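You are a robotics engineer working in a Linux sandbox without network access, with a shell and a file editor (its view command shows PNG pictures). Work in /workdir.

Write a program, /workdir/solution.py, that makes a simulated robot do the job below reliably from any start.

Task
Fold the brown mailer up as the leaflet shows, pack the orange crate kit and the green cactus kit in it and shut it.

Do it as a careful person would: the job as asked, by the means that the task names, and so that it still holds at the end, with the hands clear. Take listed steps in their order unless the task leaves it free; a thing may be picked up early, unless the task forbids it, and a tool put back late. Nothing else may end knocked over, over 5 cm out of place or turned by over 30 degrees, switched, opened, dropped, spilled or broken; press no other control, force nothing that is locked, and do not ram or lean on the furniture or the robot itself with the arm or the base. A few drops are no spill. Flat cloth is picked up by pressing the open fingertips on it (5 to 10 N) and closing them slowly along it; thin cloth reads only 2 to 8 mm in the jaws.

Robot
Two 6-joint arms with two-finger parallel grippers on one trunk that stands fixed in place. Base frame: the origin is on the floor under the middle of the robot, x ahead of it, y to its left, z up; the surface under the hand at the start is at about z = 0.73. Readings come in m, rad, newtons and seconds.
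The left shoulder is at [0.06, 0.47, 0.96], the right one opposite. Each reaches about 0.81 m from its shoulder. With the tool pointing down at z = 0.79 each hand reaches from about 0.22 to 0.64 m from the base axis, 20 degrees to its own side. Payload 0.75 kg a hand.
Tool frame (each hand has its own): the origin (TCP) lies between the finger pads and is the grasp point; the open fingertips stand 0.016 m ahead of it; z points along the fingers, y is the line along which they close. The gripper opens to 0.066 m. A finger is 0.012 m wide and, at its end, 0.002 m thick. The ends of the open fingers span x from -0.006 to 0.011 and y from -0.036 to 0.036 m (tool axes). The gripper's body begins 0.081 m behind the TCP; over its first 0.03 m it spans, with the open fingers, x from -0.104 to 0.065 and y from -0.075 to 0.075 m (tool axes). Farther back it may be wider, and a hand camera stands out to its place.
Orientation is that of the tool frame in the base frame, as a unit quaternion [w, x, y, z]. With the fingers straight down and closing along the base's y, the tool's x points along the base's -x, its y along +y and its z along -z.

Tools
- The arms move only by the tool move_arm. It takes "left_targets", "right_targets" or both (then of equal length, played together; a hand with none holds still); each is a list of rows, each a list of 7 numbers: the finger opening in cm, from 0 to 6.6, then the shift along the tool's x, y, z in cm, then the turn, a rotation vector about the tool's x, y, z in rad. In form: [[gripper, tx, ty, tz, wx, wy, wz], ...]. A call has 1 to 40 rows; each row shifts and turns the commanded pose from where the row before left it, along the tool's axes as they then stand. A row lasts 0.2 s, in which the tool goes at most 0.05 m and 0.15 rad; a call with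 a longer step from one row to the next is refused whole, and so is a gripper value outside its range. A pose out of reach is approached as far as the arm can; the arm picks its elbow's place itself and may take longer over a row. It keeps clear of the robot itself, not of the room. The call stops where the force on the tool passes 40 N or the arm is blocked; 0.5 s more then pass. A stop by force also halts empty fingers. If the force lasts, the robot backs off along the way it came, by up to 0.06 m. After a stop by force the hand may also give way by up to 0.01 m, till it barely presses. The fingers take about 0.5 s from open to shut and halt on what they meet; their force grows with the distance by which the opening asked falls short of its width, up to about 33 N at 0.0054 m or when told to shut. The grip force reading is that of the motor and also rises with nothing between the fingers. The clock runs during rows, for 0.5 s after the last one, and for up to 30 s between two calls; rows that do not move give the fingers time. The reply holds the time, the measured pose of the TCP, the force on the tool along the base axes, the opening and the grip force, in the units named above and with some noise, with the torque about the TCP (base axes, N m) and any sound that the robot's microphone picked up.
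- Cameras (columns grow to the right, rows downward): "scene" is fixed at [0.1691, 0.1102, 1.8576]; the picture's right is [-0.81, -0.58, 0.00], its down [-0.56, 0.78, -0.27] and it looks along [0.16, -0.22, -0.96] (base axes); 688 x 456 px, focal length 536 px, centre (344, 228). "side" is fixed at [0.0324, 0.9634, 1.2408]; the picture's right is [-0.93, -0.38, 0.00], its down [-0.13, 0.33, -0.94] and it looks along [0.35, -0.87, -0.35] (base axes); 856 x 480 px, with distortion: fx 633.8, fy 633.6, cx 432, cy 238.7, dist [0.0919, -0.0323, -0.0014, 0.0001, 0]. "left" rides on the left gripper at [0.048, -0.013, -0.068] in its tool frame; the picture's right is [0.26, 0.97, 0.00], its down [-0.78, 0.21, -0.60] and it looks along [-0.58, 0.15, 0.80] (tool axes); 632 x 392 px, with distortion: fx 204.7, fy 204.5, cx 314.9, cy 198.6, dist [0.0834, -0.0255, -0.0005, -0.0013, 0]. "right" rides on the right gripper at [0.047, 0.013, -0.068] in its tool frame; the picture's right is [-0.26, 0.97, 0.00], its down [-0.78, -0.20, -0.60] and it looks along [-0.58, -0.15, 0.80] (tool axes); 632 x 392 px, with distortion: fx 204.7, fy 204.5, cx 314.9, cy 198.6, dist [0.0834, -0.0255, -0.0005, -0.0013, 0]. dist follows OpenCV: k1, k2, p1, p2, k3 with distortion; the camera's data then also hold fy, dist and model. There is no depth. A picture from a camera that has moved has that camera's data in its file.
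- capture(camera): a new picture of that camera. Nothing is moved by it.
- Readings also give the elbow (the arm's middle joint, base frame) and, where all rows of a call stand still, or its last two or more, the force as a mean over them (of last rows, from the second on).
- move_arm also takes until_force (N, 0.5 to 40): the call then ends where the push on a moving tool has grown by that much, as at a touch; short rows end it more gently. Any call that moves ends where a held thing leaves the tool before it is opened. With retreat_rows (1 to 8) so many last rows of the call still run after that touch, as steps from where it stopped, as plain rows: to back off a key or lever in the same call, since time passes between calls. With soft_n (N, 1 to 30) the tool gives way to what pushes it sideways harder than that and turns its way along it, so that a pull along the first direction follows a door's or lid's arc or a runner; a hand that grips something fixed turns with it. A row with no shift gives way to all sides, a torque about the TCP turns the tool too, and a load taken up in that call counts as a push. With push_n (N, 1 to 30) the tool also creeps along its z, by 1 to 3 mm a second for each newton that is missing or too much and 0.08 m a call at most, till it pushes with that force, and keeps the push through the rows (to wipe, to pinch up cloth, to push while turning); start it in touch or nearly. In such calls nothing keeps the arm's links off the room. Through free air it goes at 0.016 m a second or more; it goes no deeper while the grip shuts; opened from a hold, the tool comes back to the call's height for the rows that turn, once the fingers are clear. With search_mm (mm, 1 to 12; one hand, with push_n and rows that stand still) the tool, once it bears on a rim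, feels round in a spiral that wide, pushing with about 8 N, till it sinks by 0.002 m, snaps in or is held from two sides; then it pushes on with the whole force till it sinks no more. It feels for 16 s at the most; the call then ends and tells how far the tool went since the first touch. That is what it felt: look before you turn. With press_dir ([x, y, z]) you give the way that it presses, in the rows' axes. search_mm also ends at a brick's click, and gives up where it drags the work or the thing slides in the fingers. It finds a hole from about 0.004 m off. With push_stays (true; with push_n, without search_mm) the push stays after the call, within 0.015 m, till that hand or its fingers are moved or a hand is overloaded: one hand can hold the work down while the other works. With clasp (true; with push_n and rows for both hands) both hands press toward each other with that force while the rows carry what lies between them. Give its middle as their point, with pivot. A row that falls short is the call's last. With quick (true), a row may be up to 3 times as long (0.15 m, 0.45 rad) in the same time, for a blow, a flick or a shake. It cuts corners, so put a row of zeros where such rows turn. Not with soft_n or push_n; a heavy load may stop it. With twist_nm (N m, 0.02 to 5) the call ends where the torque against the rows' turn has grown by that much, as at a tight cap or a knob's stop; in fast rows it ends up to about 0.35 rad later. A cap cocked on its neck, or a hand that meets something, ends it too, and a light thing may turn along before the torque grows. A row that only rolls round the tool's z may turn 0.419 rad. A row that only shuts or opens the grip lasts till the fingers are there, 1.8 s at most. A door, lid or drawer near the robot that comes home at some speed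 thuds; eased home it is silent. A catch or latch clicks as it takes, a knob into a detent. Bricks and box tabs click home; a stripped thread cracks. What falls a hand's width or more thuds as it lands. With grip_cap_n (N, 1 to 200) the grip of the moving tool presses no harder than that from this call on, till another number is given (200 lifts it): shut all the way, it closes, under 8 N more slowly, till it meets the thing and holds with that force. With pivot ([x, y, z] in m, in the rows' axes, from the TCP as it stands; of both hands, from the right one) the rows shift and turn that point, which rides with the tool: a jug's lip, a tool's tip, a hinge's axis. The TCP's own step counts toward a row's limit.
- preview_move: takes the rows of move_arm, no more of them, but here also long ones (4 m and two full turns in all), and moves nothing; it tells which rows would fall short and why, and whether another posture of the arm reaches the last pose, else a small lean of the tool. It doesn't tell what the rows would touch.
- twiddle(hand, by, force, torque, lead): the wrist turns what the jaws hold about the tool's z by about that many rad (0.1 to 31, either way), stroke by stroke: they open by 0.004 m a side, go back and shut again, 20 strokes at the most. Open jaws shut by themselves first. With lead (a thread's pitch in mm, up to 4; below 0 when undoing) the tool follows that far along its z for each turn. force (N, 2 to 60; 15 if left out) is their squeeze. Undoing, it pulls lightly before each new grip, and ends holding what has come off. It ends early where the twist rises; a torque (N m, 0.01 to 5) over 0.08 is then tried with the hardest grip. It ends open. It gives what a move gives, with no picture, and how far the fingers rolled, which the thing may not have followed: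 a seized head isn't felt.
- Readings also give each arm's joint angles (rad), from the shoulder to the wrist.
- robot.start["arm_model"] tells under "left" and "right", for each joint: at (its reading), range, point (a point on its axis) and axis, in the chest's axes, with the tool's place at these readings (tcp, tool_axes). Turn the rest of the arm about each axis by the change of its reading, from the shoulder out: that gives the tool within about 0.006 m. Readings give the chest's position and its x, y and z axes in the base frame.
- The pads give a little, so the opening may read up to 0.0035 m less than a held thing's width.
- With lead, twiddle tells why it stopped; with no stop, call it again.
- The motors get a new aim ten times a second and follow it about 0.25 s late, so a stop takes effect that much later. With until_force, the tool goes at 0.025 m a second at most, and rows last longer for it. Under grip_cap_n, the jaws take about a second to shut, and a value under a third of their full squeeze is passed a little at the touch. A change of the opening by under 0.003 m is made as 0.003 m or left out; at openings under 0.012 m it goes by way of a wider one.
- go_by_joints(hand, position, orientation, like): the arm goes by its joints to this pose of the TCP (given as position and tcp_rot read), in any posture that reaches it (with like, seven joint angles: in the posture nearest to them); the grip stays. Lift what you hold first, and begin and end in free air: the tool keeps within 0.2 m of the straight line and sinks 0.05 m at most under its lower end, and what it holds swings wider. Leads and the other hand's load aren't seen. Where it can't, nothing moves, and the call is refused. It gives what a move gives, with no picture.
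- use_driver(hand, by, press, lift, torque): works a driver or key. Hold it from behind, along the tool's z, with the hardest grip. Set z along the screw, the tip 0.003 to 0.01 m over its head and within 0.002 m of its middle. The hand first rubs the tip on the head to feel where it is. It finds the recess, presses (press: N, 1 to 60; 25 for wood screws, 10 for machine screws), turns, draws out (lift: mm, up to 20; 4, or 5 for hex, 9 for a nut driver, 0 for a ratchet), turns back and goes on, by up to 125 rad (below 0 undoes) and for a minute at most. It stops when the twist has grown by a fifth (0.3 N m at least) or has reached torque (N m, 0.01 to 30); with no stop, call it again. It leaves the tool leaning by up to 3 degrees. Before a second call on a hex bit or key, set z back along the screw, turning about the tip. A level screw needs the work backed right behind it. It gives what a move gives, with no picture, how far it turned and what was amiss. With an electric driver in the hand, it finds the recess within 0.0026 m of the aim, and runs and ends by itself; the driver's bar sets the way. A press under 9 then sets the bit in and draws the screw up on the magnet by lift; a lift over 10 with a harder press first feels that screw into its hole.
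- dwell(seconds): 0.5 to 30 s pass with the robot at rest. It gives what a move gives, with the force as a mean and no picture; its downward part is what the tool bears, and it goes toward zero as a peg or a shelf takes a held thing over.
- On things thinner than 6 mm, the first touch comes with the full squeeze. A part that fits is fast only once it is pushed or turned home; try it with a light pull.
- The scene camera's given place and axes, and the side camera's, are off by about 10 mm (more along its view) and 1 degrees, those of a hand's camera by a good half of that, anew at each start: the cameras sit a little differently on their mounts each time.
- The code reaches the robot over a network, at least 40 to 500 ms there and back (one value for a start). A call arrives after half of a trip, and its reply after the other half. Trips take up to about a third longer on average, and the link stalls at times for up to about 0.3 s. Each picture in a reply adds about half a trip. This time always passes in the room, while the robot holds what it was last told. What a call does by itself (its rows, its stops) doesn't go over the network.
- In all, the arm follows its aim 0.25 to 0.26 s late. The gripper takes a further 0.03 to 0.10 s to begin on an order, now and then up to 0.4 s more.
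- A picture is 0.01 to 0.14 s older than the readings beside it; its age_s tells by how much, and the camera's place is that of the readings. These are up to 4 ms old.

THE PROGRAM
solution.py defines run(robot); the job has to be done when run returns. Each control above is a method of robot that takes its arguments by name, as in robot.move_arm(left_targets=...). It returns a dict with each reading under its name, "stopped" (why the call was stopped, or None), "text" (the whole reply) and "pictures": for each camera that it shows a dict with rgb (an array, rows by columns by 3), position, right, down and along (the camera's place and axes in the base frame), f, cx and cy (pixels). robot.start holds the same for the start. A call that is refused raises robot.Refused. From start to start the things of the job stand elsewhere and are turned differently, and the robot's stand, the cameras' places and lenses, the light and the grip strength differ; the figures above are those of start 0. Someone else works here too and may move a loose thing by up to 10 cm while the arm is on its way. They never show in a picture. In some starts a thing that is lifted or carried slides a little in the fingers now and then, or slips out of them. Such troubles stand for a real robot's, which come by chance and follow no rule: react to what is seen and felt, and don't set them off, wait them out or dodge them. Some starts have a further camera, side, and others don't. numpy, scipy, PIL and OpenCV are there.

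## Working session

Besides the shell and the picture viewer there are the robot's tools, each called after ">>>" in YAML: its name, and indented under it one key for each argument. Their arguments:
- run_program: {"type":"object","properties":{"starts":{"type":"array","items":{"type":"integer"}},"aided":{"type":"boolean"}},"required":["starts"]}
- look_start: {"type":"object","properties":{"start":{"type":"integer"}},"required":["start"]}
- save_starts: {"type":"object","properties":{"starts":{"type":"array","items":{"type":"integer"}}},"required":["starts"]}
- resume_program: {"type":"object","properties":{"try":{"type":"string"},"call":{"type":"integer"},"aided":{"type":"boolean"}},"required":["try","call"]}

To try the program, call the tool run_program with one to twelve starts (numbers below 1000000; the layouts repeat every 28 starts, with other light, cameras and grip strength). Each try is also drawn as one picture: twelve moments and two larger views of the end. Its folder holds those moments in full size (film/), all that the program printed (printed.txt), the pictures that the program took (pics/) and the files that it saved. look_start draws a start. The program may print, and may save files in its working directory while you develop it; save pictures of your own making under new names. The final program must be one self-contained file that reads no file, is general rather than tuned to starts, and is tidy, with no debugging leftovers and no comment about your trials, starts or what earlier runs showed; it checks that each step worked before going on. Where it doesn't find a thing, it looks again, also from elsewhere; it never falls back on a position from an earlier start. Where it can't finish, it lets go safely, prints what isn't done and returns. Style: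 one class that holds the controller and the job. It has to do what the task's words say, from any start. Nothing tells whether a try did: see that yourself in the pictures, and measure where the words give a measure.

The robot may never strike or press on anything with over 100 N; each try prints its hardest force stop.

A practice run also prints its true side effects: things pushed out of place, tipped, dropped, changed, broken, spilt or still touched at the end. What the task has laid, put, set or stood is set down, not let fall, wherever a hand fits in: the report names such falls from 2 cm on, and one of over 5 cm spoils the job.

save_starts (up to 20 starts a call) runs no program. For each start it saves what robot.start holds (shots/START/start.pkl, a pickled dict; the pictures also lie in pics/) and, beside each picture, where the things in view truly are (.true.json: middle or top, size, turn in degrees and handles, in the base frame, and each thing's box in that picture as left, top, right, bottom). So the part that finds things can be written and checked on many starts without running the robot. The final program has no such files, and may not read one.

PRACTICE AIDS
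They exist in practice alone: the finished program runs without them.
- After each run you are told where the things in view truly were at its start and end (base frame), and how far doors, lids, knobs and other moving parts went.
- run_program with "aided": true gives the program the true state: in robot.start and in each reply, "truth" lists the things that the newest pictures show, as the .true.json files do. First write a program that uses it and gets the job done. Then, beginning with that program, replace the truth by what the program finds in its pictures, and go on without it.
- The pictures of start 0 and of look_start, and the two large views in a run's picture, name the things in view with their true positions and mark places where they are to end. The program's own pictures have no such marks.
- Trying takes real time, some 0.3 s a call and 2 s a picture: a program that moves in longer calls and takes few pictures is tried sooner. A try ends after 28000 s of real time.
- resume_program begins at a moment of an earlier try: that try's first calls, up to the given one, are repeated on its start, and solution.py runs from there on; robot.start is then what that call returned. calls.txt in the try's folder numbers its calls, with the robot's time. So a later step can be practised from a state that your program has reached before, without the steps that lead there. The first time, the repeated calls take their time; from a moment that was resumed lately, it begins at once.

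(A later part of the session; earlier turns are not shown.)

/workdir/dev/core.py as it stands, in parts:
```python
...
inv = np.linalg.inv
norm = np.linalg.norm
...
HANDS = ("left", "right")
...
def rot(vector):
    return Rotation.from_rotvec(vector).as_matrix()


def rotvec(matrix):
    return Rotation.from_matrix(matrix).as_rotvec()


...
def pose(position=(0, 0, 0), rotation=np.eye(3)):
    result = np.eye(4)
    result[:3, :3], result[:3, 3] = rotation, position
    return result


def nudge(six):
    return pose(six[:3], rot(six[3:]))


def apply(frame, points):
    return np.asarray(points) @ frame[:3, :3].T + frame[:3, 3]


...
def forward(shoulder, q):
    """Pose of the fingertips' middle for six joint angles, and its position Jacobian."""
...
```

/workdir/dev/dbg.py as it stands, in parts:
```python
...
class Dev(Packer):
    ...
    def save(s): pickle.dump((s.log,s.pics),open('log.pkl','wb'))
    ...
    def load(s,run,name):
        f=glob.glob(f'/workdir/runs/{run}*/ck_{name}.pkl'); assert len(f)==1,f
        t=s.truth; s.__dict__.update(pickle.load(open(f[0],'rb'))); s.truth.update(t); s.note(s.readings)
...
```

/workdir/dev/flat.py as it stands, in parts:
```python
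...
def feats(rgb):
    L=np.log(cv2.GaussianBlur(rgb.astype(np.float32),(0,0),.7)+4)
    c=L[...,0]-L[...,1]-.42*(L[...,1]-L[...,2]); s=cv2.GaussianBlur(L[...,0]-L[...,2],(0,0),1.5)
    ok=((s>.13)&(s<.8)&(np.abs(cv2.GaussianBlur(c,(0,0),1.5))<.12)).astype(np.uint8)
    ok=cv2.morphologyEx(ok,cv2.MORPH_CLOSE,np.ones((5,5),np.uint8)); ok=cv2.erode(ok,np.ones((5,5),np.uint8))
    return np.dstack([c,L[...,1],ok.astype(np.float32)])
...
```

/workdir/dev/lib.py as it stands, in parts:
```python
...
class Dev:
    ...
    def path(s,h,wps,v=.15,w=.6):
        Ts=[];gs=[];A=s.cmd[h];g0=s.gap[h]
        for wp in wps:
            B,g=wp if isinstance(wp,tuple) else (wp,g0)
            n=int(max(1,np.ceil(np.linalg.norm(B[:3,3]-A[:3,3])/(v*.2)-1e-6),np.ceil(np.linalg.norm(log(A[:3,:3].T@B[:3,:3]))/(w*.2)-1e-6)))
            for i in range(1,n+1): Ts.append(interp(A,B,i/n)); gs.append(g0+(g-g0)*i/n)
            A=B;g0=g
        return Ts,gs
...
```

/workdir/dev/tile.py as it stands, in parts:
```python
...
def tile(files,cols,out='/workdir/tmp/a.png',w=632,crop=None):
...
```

```bash
cd /workdir; cat > tmp/f5.py <<'E'
import sys; sys.path.insert(0,'dev')
from core import *
import pickle,kin
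np.set_printoptions(precision=1,suppress=True,linewidth=190)
out=pickle.load(open('tmp/cal11.pkl','rb'))
def grav(h,q,com=(-.02,0,-.125)):
    T,J=kin.fk(h,q,True); R0=rot([0,0,q[0]]); S=kin.SH[h]; E=S+R0@rot([0,q[1]+.1974,0])@[0,0,.3058]; W=T[:3,3]-.1998*T[:3,2]
    ms=[(.8,(S+E)/2,2),(.9,(E+W)/2,3),(.9,(T@[*com,1])[:3],6)]; pt=[S,S,E,W,W,W]; tau=np.zeros(6)
    for m,c,n in ms:
        for j in range(n): tau[j]+=J[3:,j]@np.cross(c-pt[j],[0,0,-9.81*m])
    return tau
for st in('t6','21','23','18'):
  for h in HANDS:
    O=[o for (s,k),o in out.items() if s==st and o['h']==h and sum(o['sc'])>.33]
    G=[grav(h,o['q']) for o in O]
    for mode in sys.argv[1:]:
        def res(x,raw=False):
            r=[];R=[]
            for o,g in zip(O,G):
                dq=x[6:12]+x[12:18]*g*('flex' in mode)+x[18:24]*np.tanh(g/.03)*('sign' in mode)
                T=forward(o['S'],o['q']+dq)[0]; C=T@nudge(x[:6])@o['X']; M=o['M']@nudge(np.r_[x[24:26],0,0,0,x[26]])
                D=inv(o['B'])@inv(C)@M; e=np.r_[D[:3,3],rotvec(D[:3,:3])]
                Sg=inv(o['H']+np.eye(6))+np.diag([.0005]*3+[.002]*3)**2
                r.append(np.linalg.cholesky(inv(Sg)).T@e)
                E=inv(C)@M@inv(o['B']); Tt=C@E@inv(C)@T; R.append(np.r_[(Tt-T)[:3,3]*1000,np.degrees(rotvec(Tt[:3,:3]@T[:3,:3].T))])
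            if raw: return np.array(R),np.array(r)
            return np.r_[np.ravel(r),x[:3]/.006,x[3:6]/.012,x[6:12]/.03,x[12:18]/[1,.003,.005,.1,.1,.1],x[18:24]/.02,x[24:]/[.0004,.0004,.005]]
        s=least_squares(res,np.zeros(27),loss='soft_l1',f_scale=2); R,r=res(s.x,True)
        print(st,h[0],len(O),f'{mode:9s}','med',np.median(np.abs(R),0),'max',np.abs(R).max(0),'chi',round(float(np.sqrt((r**2).mean())),1),'cam',s.x[:6]*1000,'dq',s.x[6:12]*1000, *([s.x[13:18]*1000] if 'flex' in mode else []),*([s.x[19:24]*1000] if 'sign' in mode else []))
E
python3 tmp/f5.py off flex sign
```

```text
t6 l 20 off       med [0.5 0.4 0.4 0.2 0.1 0.1] max [3.  2.5 1.6 1.4 1.5 0.3] chi 1.2 cam [ 2.1 -0.4  8.  -3.5 10.5 -1.5] dq [ -9.2  -1.7   0.9  -5.3 -23.9  -9.6]
t6 l 20 flex      med [0.6 0.4 0.3 0.2 0.1 0.1] max [3.  2.5 1.5 1.4 1.5 0.3] chi 1.2 cam [ 2.1 -0.4  8.  -3.7 10.5 -1.4] dq [ -8.8  -2.8  -1.2  -6.2 -24.7  -8.9] [ 0.1  1.1  3.7 -1.9 -3.6]
t6 l 20 sign      med [0.5 0.4 0.4 0.2 0.1 0.1] max [3.  2.6 1.6 1.4 1.5 0.3] chi 1.2 cam [ 2.1 -0.4  8.1 -3.6 10.4 -1.4] dq [ -8.9  -1.5   1.   -6.2 -23.8  -9.1] [-0.7  0.4  1.1 -0.  -0.3]
t6 r 17 off       med [0.7 0.7 2.  0.5 0.3 0.1] max [5.5 3.3 6.  1.6 2.5 0.4] chi 1.2 cam [ 1.2 -1.9 -2.6  3.   1.1  7. ] dq [  9.3   0.8  -5.  -33.8  19.4  58. ]
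t6 r 17 flex      med [0.7 0.7 1.8 0.4 0.5 0.1] max [5.5 3.2 6.8 1.6 2.6 0.4] chi 1.1 cam [ 0.9 -2.  -2.   4.2  0.7  6.9] dq [  9.5  12.3 -11.4 -32.7  20.1  57.7] [-1.8  1.6  5.8  6.8  7.3]
t6 r 17 sign      med [0.6 0.5 1.9 0.4 0.5 0.1] max [5.5 3.4 6.  1.6 2.4 0.4] chi 1.2 cam [ 0.9 -2.  -1.9  3.3  0.9  7. ] dq [  9.1  -1.4  -2.3 -32.7  19.2  57.9] [-0.6 -1.   1.4  1.3  0.6]
21 l 18 off       med [0.7 0.5 0.8 0.3 0.2 0.1] max [1.7 3.6 3.9 1.8 0.8 0.3] chi 1.7 cam [ 1.8  2.7 -2.  -5.5  6.1 -7.8] dq [ 18.1   2.3  -9.6 -49.6  23.  -72.1]
21 l 18 flex      med [0.7 0.6 0.8 0.3 0.2 0.1] max [1.6 3.6 4.1 1.8 0.7 0.2] chi 1.6 cam [ 1.8  2.9 -1.3 -5.4  6.1 -7.7] dq [ 19.    4.9  -9.9 -51.3  23.6 -70.3] [-0.7  0.5  9.   0.6 34.6]
21 l 18 sign      med [0.7 0.5 0.8 0.3 0.1 0.1] max [1.5 3.5 3.8 1.8 0.6 0.2] chi 1.7 cam [ 1.7  2.8 -1.3 -5.4  6.6 -7.7] dq [ 18.7   0.   -5.7 -51.1  23.2 -71. ] [ 0.  -2.5  2.1  0.2  2.9]
21 r 19 off       med [0.3 0.1 0.7 0.2 0.1 0.1] max [1.4 1.8 2.4 0.8 0.6 0.2] chi 0.7 cam [  1.7  -1.4 -11.6  11.7 -10.3   2.8] dq [  5.    6.1 -11.3  -8.1  16.5  17.8]
21 r 19 flex      med [0.3 0.1 0.6 0.2 0.2 0.1] max [1.1 1.7 2.2 0.9 0.6 0.2] chi 0.7 cam [  1.8  -1.4 -11.9  11.5  -9.7   2.6] dq [  5.   14.9 -13.3  -8.7  17.6  17. ] [-1.  -0.1 -0.8 -2.3  9. ]
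21 r 19 sign      med [0.3 0.1 0.7 0.2 0.1 0.1] max [1.4 1.9 2.4 0.8 0.6 0.2] chi 0.7 cam [  1.7  -1.4 -11.7  11.7 -10.2   2.7] dq [ 4.9  4.2 -7.7 -8.1 16.3 17.3] [ 1.9 -3.4 -0.  -0.2  0.6]
23 l 19 off       med [0.5 0.6 0.6 0.3 0.2 0.1] max [3.4 1.4 3.5 1.2 2.6 0.7] chi 2.1 cam [ 3.9 -1.2  5.   4.7  3.7  0.4] dq [ 14.6  -4.6   1.8 -73.3 -19.8   2.6]
23 l 19 flex      med [0.6 0.6 0.7 0.3 0.4 0.1] max [3.1 1.5 3.3 1.2 2.6 0.7] chi 2.1 cam [ 3.8 -1.3  5.3  5.1  2.7  0.3] dq [ 17.1 -22.6  10.  -74.7 -21.6   1.7] [  1.9  -0.3   6.4   4.1 -27.5]
23 l 19 sign      med [0.6 0.7 0.6 0.3 0.3 0.1] max [3.4 1.4 3.6 1.1 2.5 0.7] chi 2.1 cam [ 3.8 -1.2  5.3  4.8  2.7  0.2] dq [ 15.2  -4.6   2.9 -73.7 -20.    0.9] [-2.   1.3  0.8  0.9 -2.2]
23 r 20 off       med [1.  0.6 1.  0.2 0.2 0.2] max [12.1  6.5  6.8  2.6  5.9  2.1] chi 2.7 cam [4.8 1.5 3.3 3.  7.6 2.1] dq [-9.   0.3 -1.2 -0.9 33.1 13.4]
23 r 20 flex      med [1.  0.6 0.7 0.2 0.3 0.1] max [12.4  6.7  6.4  2.6  6.   2. ] chi 2.6 cam [4.7 1.6 3.1 3.4 7.8 2.2] dq [ -8.5  12.9 -17.5  -4.3  33.8  14.3] [ -1.5   4.3 -10.   -2.2 -25.5]
23 r 20 sign      med [1.1 0.5 1.1 0.2 0.2 0.1] max [12.   6.7  7.   2.6  6.1  1.9] chi 2.7 cam [4.6 1.6 3.6 3.9 7.8 2.2] dq [-9.6  0.  -0.5 -0.9 33.9 14. ] [ 0.  -0.2 -0.5  0.6 -3.6]
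18 l 19 off       med [1.4 0.7 1.8 0.5 0.7 0.3] max [ 8.8 14.2 14.7  6.2  3.8  2. ] chi 4.5 cam [ 1.  -4.1 -1.7  4.5 14.  -0.3] dq [ 2.6 -6.3 -2.5 12.  45.3 -2. ]
18 l 19 flex      med [1.8 1.2 1.8 0.5 0.6 0.2] max [ 9.1 15.  14.6  6.1  3.6  2.2] chi 4.3 cam [ 0.7 -4.1 -0.5  4.6 12.1  0.2] dq [ 3.3  1.4  1.2 11.2 48.1  0.7] [-1.4 -1.5 26.7  7.7  0.9]
18 l 19 sign      med [1.6 0.8 1.9 0.5 0.6 0.2] max [ 8.7 14.7 14.7  6.2  3.7  2. ] chi 4.4 cam [ 0.5 -4.1 -0.7  4.  12.9 -0.1] dq [ 2.9 -6.7 -0.3 11.2 45.1 -0.9] [-3.  -0.1  2.5  1.9  0.3]
18 r 19 off       med [0.6 0.2 0.8 0.1 0.3 0.1] max [7.  4.5 3.7 1.9 2.6 0.6] chi 1.5 cam [ 0.9 -2.6  4.6  1.2  7.  -0.9] dq [-13.5   2.6  -6.   19.7  43.3  -5.7]
18 r 19 flex      med [0.6 0.4 0.7 0.2 0.3 0.1] max [7.1 4.4 3.9 1.9 2.5 0.5] chi 1.5 cam [ 1.1 -2.7  4.   1.1  7.4 -0.6] dq [-12.2  11.9 -13.9  17.3  43.3  -4.2] [ -0.7   1.  -12.7  -0.7  -8.6]
18 r 19 sign      med [0.7 0.3 0.8 0.1 0.3 0.1] max [6.9 4.2 3.7 1.9 2.6 0.5] chi 1.5 cam [ 0.9 -2.7  4.3  1.1  7.1 -0.7] dq [-12.7   2.9  -5.1  18.6  42.9  -4.6] [ 1.3 -2.3 -1.9  0.1 -1.2]
```

```bash
cd /workdir; cat > tmp/f6.py <<'E'
import sys; sys.path.insert(0,'dev')
from core import *
import pickle,flat,glob
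from tile import tile
np.set_printoptions(precision=1,suppress=True,linewidth=190)
out=pickle.load(open('tmp/cal11.pkl','rb'))
acc=np.zeros((flat.NY*2,flat.NX*2,3)); 
gx,gy=np.meshgrid(flat.X0+.75*np.arange(flat.NX*2),flat.Y0+.75*np.arange(flat.NY*2)); G2=np.stack([gx/1000,gy/1000,gx*0+.003],-1)
for d in sorted(glob.glob('runs/011_*')):
  st=d[-2:]; L,P=pickle.load(open(d+'/log.pkl','rb'))
  for h in HANDS:
    K=[k for (s,k),o in out.items() if s==st and o['h']==h]; O=[out[st,k] for k in K]
    def model(x,o): return inv(forward(o['S'],o['q']+x[6:12])[0]@nudge(x[:6])@o['X'])@o['M']@nudge(np.r_[x[12:14],0,0,0,x[14]])
    def res(x):
        r=[]
        for o in O:
            D=inv(o['B'])@model(x,o); e=np.r_[D[:3,3],rotvec(D[:3,:3])]
            r.append(np.linalg.cholesky(inv(inv(o['H']+np.eye(6))+np.diag([.0005]*3+[.002]*3)**2)).T@e)
        return np.r_[np.ravel(r),x[:3]/.006,x[3:6]/.012,x[6:12]/[.012,.006,.006,.04,.04,.04],x[12:]/[.0004,.0004,.005]]
    x=least_squares(res,np.zeros(15),loss='cauchy',f_scale=2).x
    for k,o in zip(K,O): o['B'],o['H'],o['sc']=flat.fit(P[k],model(x,o),scales=(3,2,1.5,1.2,1,1),prior=(.003,.012))
    x=least_squares(res,x,loss='cauchy',f_scale=2).x; r=res(x)[:-15].reshape(-1,6)
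    print(st,h,x*1000,np.sqrt((r**2).mean(1)))
    T=nudge(x[:6])@O[0]['X']; out['cam',st+h]=dict(h='',T=T,x=x,comp=np.max([P[k]['rgb'] for k in K],0),p={a:b for a,b in P[K[0]].items() if a in('f','fy','cx','cy','dist')},gap=P[K[0]]['gaps'][h])
    for k,o in zip(K,O):
        p=P[k]; Q=apply(model(x,o),G2); uv=(flat.pix(p,Q)-.5).astype(np.float32); W=cv2.remap(flat.feats(p['rgb']),uv[...,0],uv[...,1],1)
        ok=((W[...,2]>.99)&(Q[...,2]>.02)).astype(np.float32); w=ok/(norm(Q,axis=-1)**3+.15**3); g=lambda a:cv2.GaussianBlur(a,(0,0),25)
        for c in(0,1): acc[...,c]+=w*(W[...,c]-g(W[...,c]*ok)/(g(ok)+1e-3))
        acc[...,2]+=w
pickle.dump(out,open('tmp/cal11b.pkl','wb'))
A=acc[...,:2]/(acc[...,2:]+1e-3); np.save('tmp/avg2.npy',A)
ims=[cv2.cvtColor(np.clip(128+A[...,c]*k,0,255).astype(np.uint8),cv2.COLOR_GRAY2BGR) for c,k in((0,5000),(1,700))]
ims=[cv2.resize(i,None,fx=1.4,fy=1.4,interpolation=cv2.INTER_CUBIC) for i in ims]
for i in ims:
    for v in flat.OUT: cv2.circle(i,tuple(np.round(((v-[flat.X0,flat.Y0])/.75+.5)*1.4-.5).astype(int)),1,(0,0,255),-1)
tile(ims,2,w=ims[0].shape[1])
E
python3 tmp/f6.py
```

```text
18 left [  1.1  -4.3  -4.7   1.8  11.7   0.2   4.5   4.3 -12.1   5.7  54.1   1.8  -0.1  -0.5  26.9] [1.1 0.7 0.5 0.6 1.1 1.2 0.8 0.5 0.4 1.2 0.8 0.2 0.6 0.8 0.9 0.9 1.  1.2 0.7 0.5]
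18 right [  0.9  -2.5   3.9   2.9   7.3  -0.6 -13.8   0.6  -1.8  20.7  43.5  -6.9   2.9  -0.   -6.5] [0.6 0.4 0.5 0.5 0.4 0.5 0.4 0.4 0.5 0.7 0.7 0.5 0.3 0.4 0.7 0.2 0.7 0.3 0.5 0.7]
21 left [  2.1   2.8  -1.7  -6.5   3.8  -3.7  18.3   1.6  -9.1 -50.6  23.9 -78.8   0.2   0.1  -3.2] [0.4 0.8 0.5 1.  0.8 0.7 1.6 0.8 0.7 0.8 0.4 0.6 0.4 0.9 0.9 0.7 1.1 0.6 0.7 0.6]
21 right [  1.8  -1.4 -11.5  12.  -10.5   1.7   4.9   4.8  -9.9  -8.1  15.9  19.6   0.2  -0.2  -7.4] [0.4 0.6 0.5 0.9 0.5 0.6 0.3 0.8 0.6 0.5 1.  0.6 0.3 0.3 0.4 1.1 0.5 0.2 0.5 0.2]
23 left [  3.9  -1.6   5.9   2.5   5.3  -0.2   8.6  -1.6  -5.8 -74.8 -18.9  -1.9   6.4   0.1 -12.3] [0.1 0.4 0.5 0.5 0.4 0.5 0.5 1.1 1.1 0.8 0.5 0.9 0.8 0.5 0.6 0.6 0.5 0.8 0.4 0.8]
23 right [  4.8   1.6   3.5   4.8   7.1   1.1 -11.2  -1.1   1.5   1.6  35.1  12.1   0.5  -0.3  -7.4] [0.6 0.6 0.6 0.8 0.9 0.7 1.1 0.3 0.5 0.6 1.  0.2 0.6 0.5 0.9 0.7 0.6 1.1 0.4 0.6]
t6 left [  1.9  -0.5   8.3  -4.   11.6  -1.   -9.5  -2.6   1.7  -6.3 -24.7 -11.4   1.    0.2  -4.2] [0.3 0.4 0.7 0.6 0.4 0.5 0.5 0.6 0.5 0.4 0.5 0.3 0.4 0.5 0.8 0.8 0.5 0.6 0.7 0.5]
t6 right [  1.3  -1.7  -3.1   4.2   1.2   3.6   7.4   0.5  -3.7 -34.5  19.6  60.6   1.6  -0.1   6.5] [0.4 0.6 0.6 0.7 0.3 0.3 0.2 0.6 0.3 0.2 1.2 0.3 0.5 0.6 0.3 0.1 0.2 0.3 0.4 0.3]
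```

View /workdir/tmp/a.png

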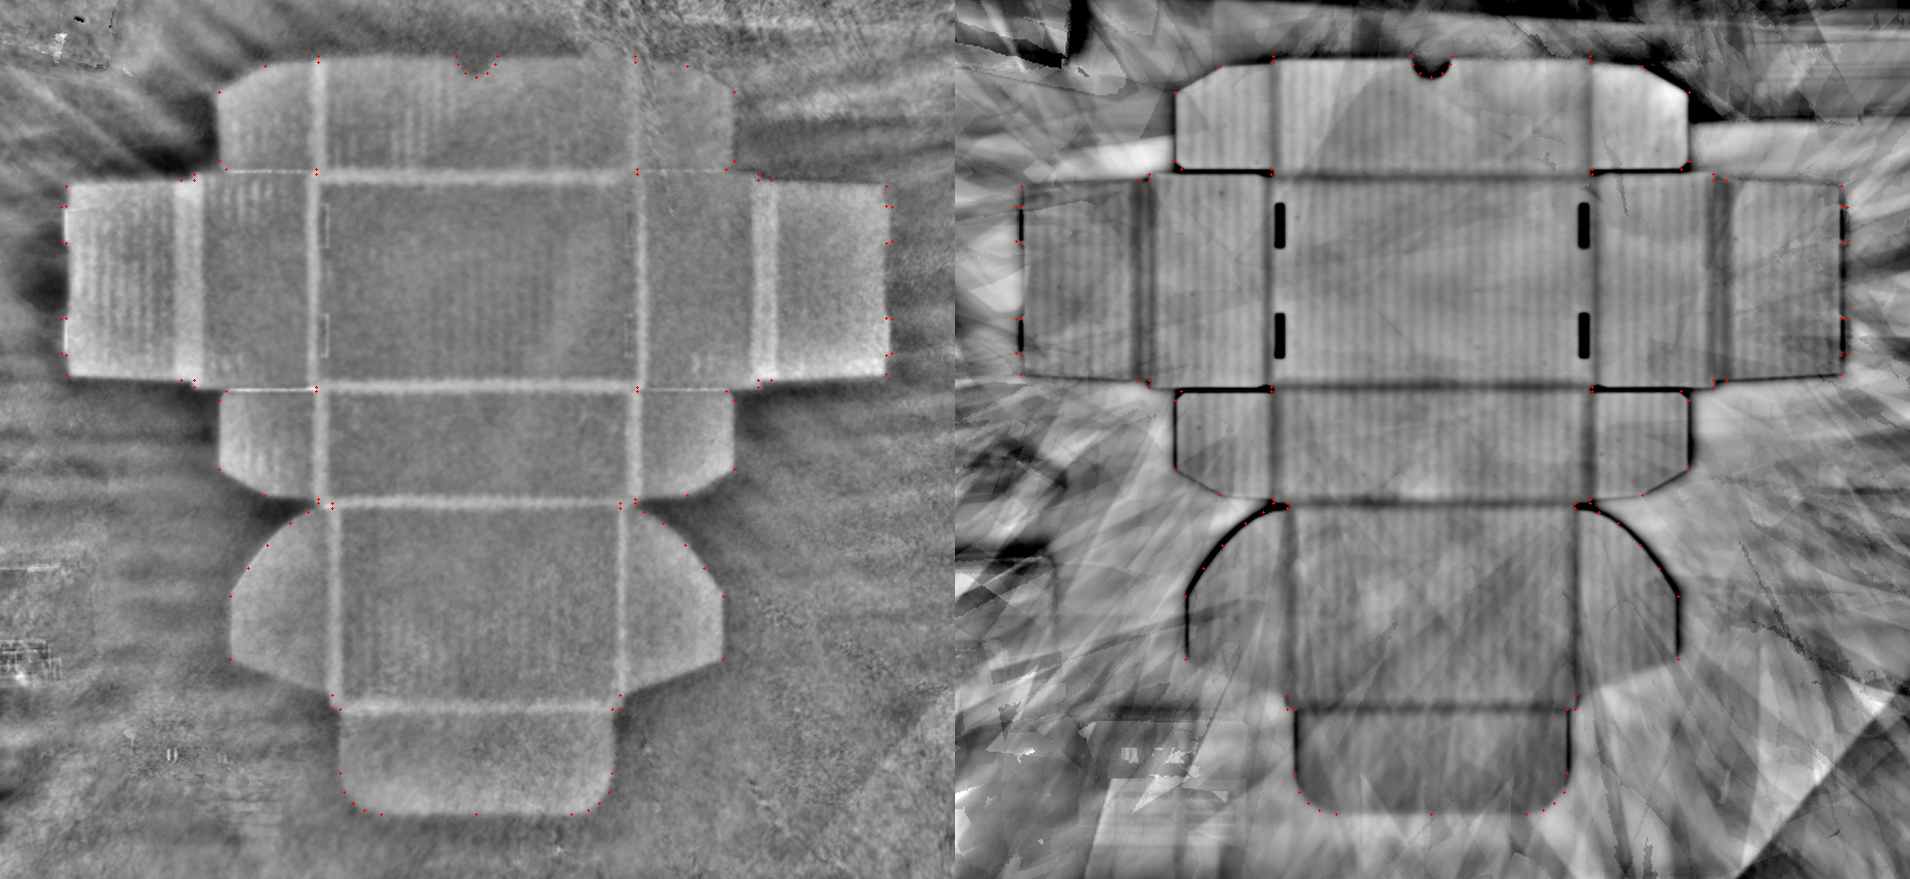

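```bash
cd /workdir; cat > tmp/f7.py <<'E'
import sys; sys.path.insert(0,'dev')
from core import *
import pickle
np.set_printoptions(precision=1,suppress=True,linewidth=190)
out=pickle.load(open('tmp/cal11b.pkl','rb'))
for st in('t6','21','23','18'):
    O=[o for (s,k),o in out.items() if s==st]
    for o in O: o['W']=np.linalg.cholesky(inv(inv(o['H']+np.eye(6))+np.diag([.0003]*3+[.0012]*3)**2)).T; o['iB']=inv(o['B'])
    qm={h:np.mean([o['q'] for o in O if o['h']==h],0) for h in HANDS}
    for mode in sys.argv[1:]:
        def res(x):
            r=[]
            for o in O:
                y=x[3:].reshape(2,-1)[HANDS.index(o['h'])]; dq=y[6:12]+y[12:18]*np.sin(o['q']-qm[o['h']])*(mode=='slope')
                T=forward(o['S']+y[12:15]*(mode=='base'),o['q']+dq)[0]
                if mode=='base': T=pose(o['S'])@nudge(np.r_[0,0,0,y[15:17],0])@pose(-o['S'])@T
                D=o['iB']@inv(T@nudge(y[:6])@o['X'])@o['M']@nudge(np.r_[x[:2],0,0,0,x[2]])
                r.append(o['W']@np.r_[D[:3,3],rotvec(D[:3,:3])])
            return np.r_[np.ravel(r),x[:3]/[.0004,.0004,.005],(x[3:].reshape(2,-1)/np.r_[[.006]*3,[.012]*3,.012,.006,.006,.04,.04,.04,[.02]*6]).ravel()]
        s=least_squares(res,np.zeros(39),loss='soft_l1',f_scale=2); r=res(s.x)[:-39].reshape(-1,6)
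        print(st,mode,round(s.cost),s.x[:3]*1000,*[f'\n     {y*1000}' for y in s.x[3:].reshape(2,-1)])
E
python3 tmp/f7.py off slope base
```

```text
t6 off 60 [ 1.7  0.6 -1.7] 
     [  1.9  -0.6   8.5  -4.2  11.7  -1.2  -9.5  -2.    0.5  -7.1 -24.6 -13.1   0.   -0.   -0.   -0.   -0.    0. ] 
     [  1.3  -1.9  -3.2   4.    1.5   4.6   6.3  -0.8  -1.4 -33.   18.6  64.5   0.    0.    0.    0.    0.    0. ]
t6 slope 49 [ 1.1  0.8 -0.5] 
     [  1.9  -0.6   8.5  -4.3  11.6  -1.1  -8.6  -3.8   3.2  -7.1 -26.  -12.8  -0.7  -4.6  -4.2  -1.5  -2.7  -0.5] 
     [  1.1  -1.8  -2.6   4.1   2.1   4.6   6.8  -0.9  -1.6 -32.6  16.9  63.4  -0.9  -3.9  -2.2   1.8  -5.7  -1. ]
t6 base 37 [0.  0.  0.8] 
     [  1.9  -0.5   7.8  -4.3  11.8  -1.1  -5.4  -5.9   1.7  -6.7 -23.4 -12.5  -2.5   0.1  -1.5   0.8   0.9  -0. ] 
     [  1.3  -1.8  -4.5   4.2   0.3   4.4   1.1  -2.2  -0.8 -33.   21.3  59.1  -2.4   4.4  -1.7  -1.5  -2.3   0. ]
21 off 93 [ 0.6 -0.5 -6. ] 
     [  2.1   2.6  -2.2  -6.8   3.8  -5.1  16.8   3.7 -11.3 -50.1  24.4 -76.8   0.   -0.   -0.    0.    0.   -0. ] 
     [  1.8  -1.4 -11.7  12.  -10.7   1.6   4.9   4.7  -9.2  -8.4  15.9  18.4   0.    0.    0.    0.    0.    0. ]
21 slope 81 [ 0.5 -0.2 -5.1] 
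     [  2.2   2.7  -1.5  -6.8   3.9  -5.1  18.7   2.1 -10.1 -51.   25.3 -75.8  -3.2  -0.8  -1.6  -5.3  -3.3  -1.2] 
     [  1.9  -1.4 -12.2  11.7 -10.6   1.6   5.2   7.4 -12.1  -8.7  16.4  18.2  -3.7  -6.7  -1.3  -1.1   0.1  -1. ]
21 base 56 [ 0.  -0.  -4.5] 
     [  1.9   2.6  -1.6  -7.5   4.6  -5.1  20.4  -7.1  -6.  -47.   23.9 -76.6   0.4  -0.2  -1.9  -2.6   7.1  -0. ] 
     [  1.9  -1.3 -12.9  12.  -10.5   1.8   8.1  -0.7  -4.3  -8.2  17.2  20.2   2.6   0.8  -3.    1.   -1.3   0. ]
23 off 107 [  3.8   0.9 -11. ] 
     [  3.9  -1.5   5.2   3.    5.    0.1  13.   -2.7  -2.2 -74.  -19.    1.1  -0.   -0.   -0.    0.    0.    0. ] 
     [  4.8   1.5   3.5   4.6   6.9   0.8 -19.   -4.9   7.7   0.2  36.6   8.8   0.    0.    0.    0.    0.    0. ]
23 slope 97 [ 3.2  1.  -9.1] 
     [  3.9  -1.5   5.4   2.7   5.    0.2  15.   -4.7   0.7 -75.1 -19.4   2.   -1.9   4.6   0.4  -2.5  -0.9  -0.2] 
     [  4.9   1.6   2.7   4.6   6.8   0.8 -16.7  -1.    3.3  -0.1  36.5   9.3  -6.6  -6.3  -2.9  -0.9  -0.2  -1.4]
23 base 60 [ 0.   0.  -1.6] 
     [  3.7  -1.6   4.6   1.6   5.4  -0.2  20.1  -2.1  -2.9 -73.1 -18.1  -2.6  -4.8   3.3  -3.4  -5.5  -2.3  -0. ] 
     [ 4.8  1.6  2.9  4.8  7.2  0.9 -7.9 -1.6  7.   1.7 37.4 10.3  3.9  1.2 -1.4  1.4 -4.8  0. ]
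18 off 132 [ 4.4 -4.6  5.9] 
     [  1.2  -4.4  -6.    2.3  10.1   0.9  -5.    4.9 -10.7   9.1  55.7   9.4   0.   -0.   -0.   -0.    0.    0. ] 
     [ 0.9 -2.4  3.6  3.3  7.7 -0.9 -5.5  1.  -1.8 19.9 43.8 -9.7  0.   0.   0.   0.   0.   0. ]
18 slope 117 [ 3.6 -3.9  5.7] 
     [  1.   -4.6  -6.4   2.1  11.1   1.1  -3.4   6.3 -11.7   9.1  54.   11.7  -6.1  -3.2  -3.4  -2.2  -4.6  -3.1] 
     [ 1.  -2.4  3.2  3.6  7.2 -0.8 -6.6  5.  -7.  19.4 45.8 -9.7 -1.3 -0.6  2.4 -0.2  3.7  0.3]
18 base 68 [ 0.  -0.   3.3] 
     [  1.   -4.3  -5.8   2.5  11.5   0.6 -11.3  -9.   -3.2   9.6  55.3   6.8  10.6   1.7  -2.3   0.2   6.2  -0. ] 
     [ 1.  -2.4  4.5  3.2  7.8 -0.8 -7.2 -3.4  0.3 18.8 42.6 -9.6  6.5  0.5  1.1 -0.2  5.1  0. ]
```

```bash
cd /workdir; cat > tmp/f8.py <<'E'
import sys; sys.path.insert(0,'dev')
from core import *
import pickle,flat
from tile import tile
np.set_printoptions(precision=1,suppress=True,linewidth=190)
out=pickle.load(open('tmp/cal11b.pkl','rb')); ims=[]
for key,o in out.items():
    if key[0]!='cam': continue
    p=o['p'];T=o['T'];g=o['comp'][...,0].astype(np.float32); s_=[]
    K=np.array([[p['f'],0,p['cx']-.5],[0,p['fy'],p['cy']-.5],[0,0,1]])
    for s in(-1,1):
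        # view of the plane of the finger's inner face
        X,Z=np.meshgrid(np.arange(-20,25,.2),np.arange(-35,10,.2)); Pn=np.dstack([X,X*0+s*o['gap']*500,Z])/1000
        uv=(flat.pix(p,apply(inv(T),Pn))-.5).astype(np.float32); W=cv2.remap(g,uv[...,0],uv[...,1],cv2.INTER_CUBIC)
        thr=(np.median(W[-15:])+np.median(W[60:120,90:110]))/2; m=(W<thr).astype(np.uint8); n,l=cv2.connectedComponents(m); m=l==l[150,100]
        a=np.argmax(np.where(m,Z+.6*X,-99)); b=np.argmax(np.where(m,Z-.6*X,-99)); s_+=[X.flat[a],Z.flat[a],X.flat[b],Z.flat[b]]
        im=cv2.cvtColor(W.clip(0,255).astype(np.uint8),cv2.COLOR_GRAY2BGR); cv2.line(im,(100,0),(100,224),(0,0,255)); cv2.line(im,(0,175),(224,175),(0,0,255)); ims.append(im)
    print(key[1],o['gap'],np.array(s_))
tile(ims,8,w=225)
E
python3 tmp/f8.py
```

```text
18left 0.066 [ 4.   4.2 -5.6  4.2  5.8  0.6 -3.8  0.8]
18right 0.066 [ 6.2 -1.2 -3.2 -1.2  6.4 -1.6 -2.8 -1. ]
21left 0.066 [ 6.   0.  -4.   0.2  6.6 -0.6 -2.4 -0.6]
21right 0.066 [ 5.4  1.  -3.6  1.   6.2 -0.6 -3.6  0. ]
23left 0.066 [ 5.6  0.  -3.6  0.8  6.   1.  -3.4  0.8]
23right 0.066 [ 6.4  1.  -3.4  0.8  5.   2.8 -4.2  3. ]
t6left 0.066 [ 5.6  0.4 -4.4  1.   6.4 -0.2 -3.4  0. ]
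t6right 0.066 [ 6.2  1.6 -3.4  1.2  5.6  2.  -3.8  2.4]
```

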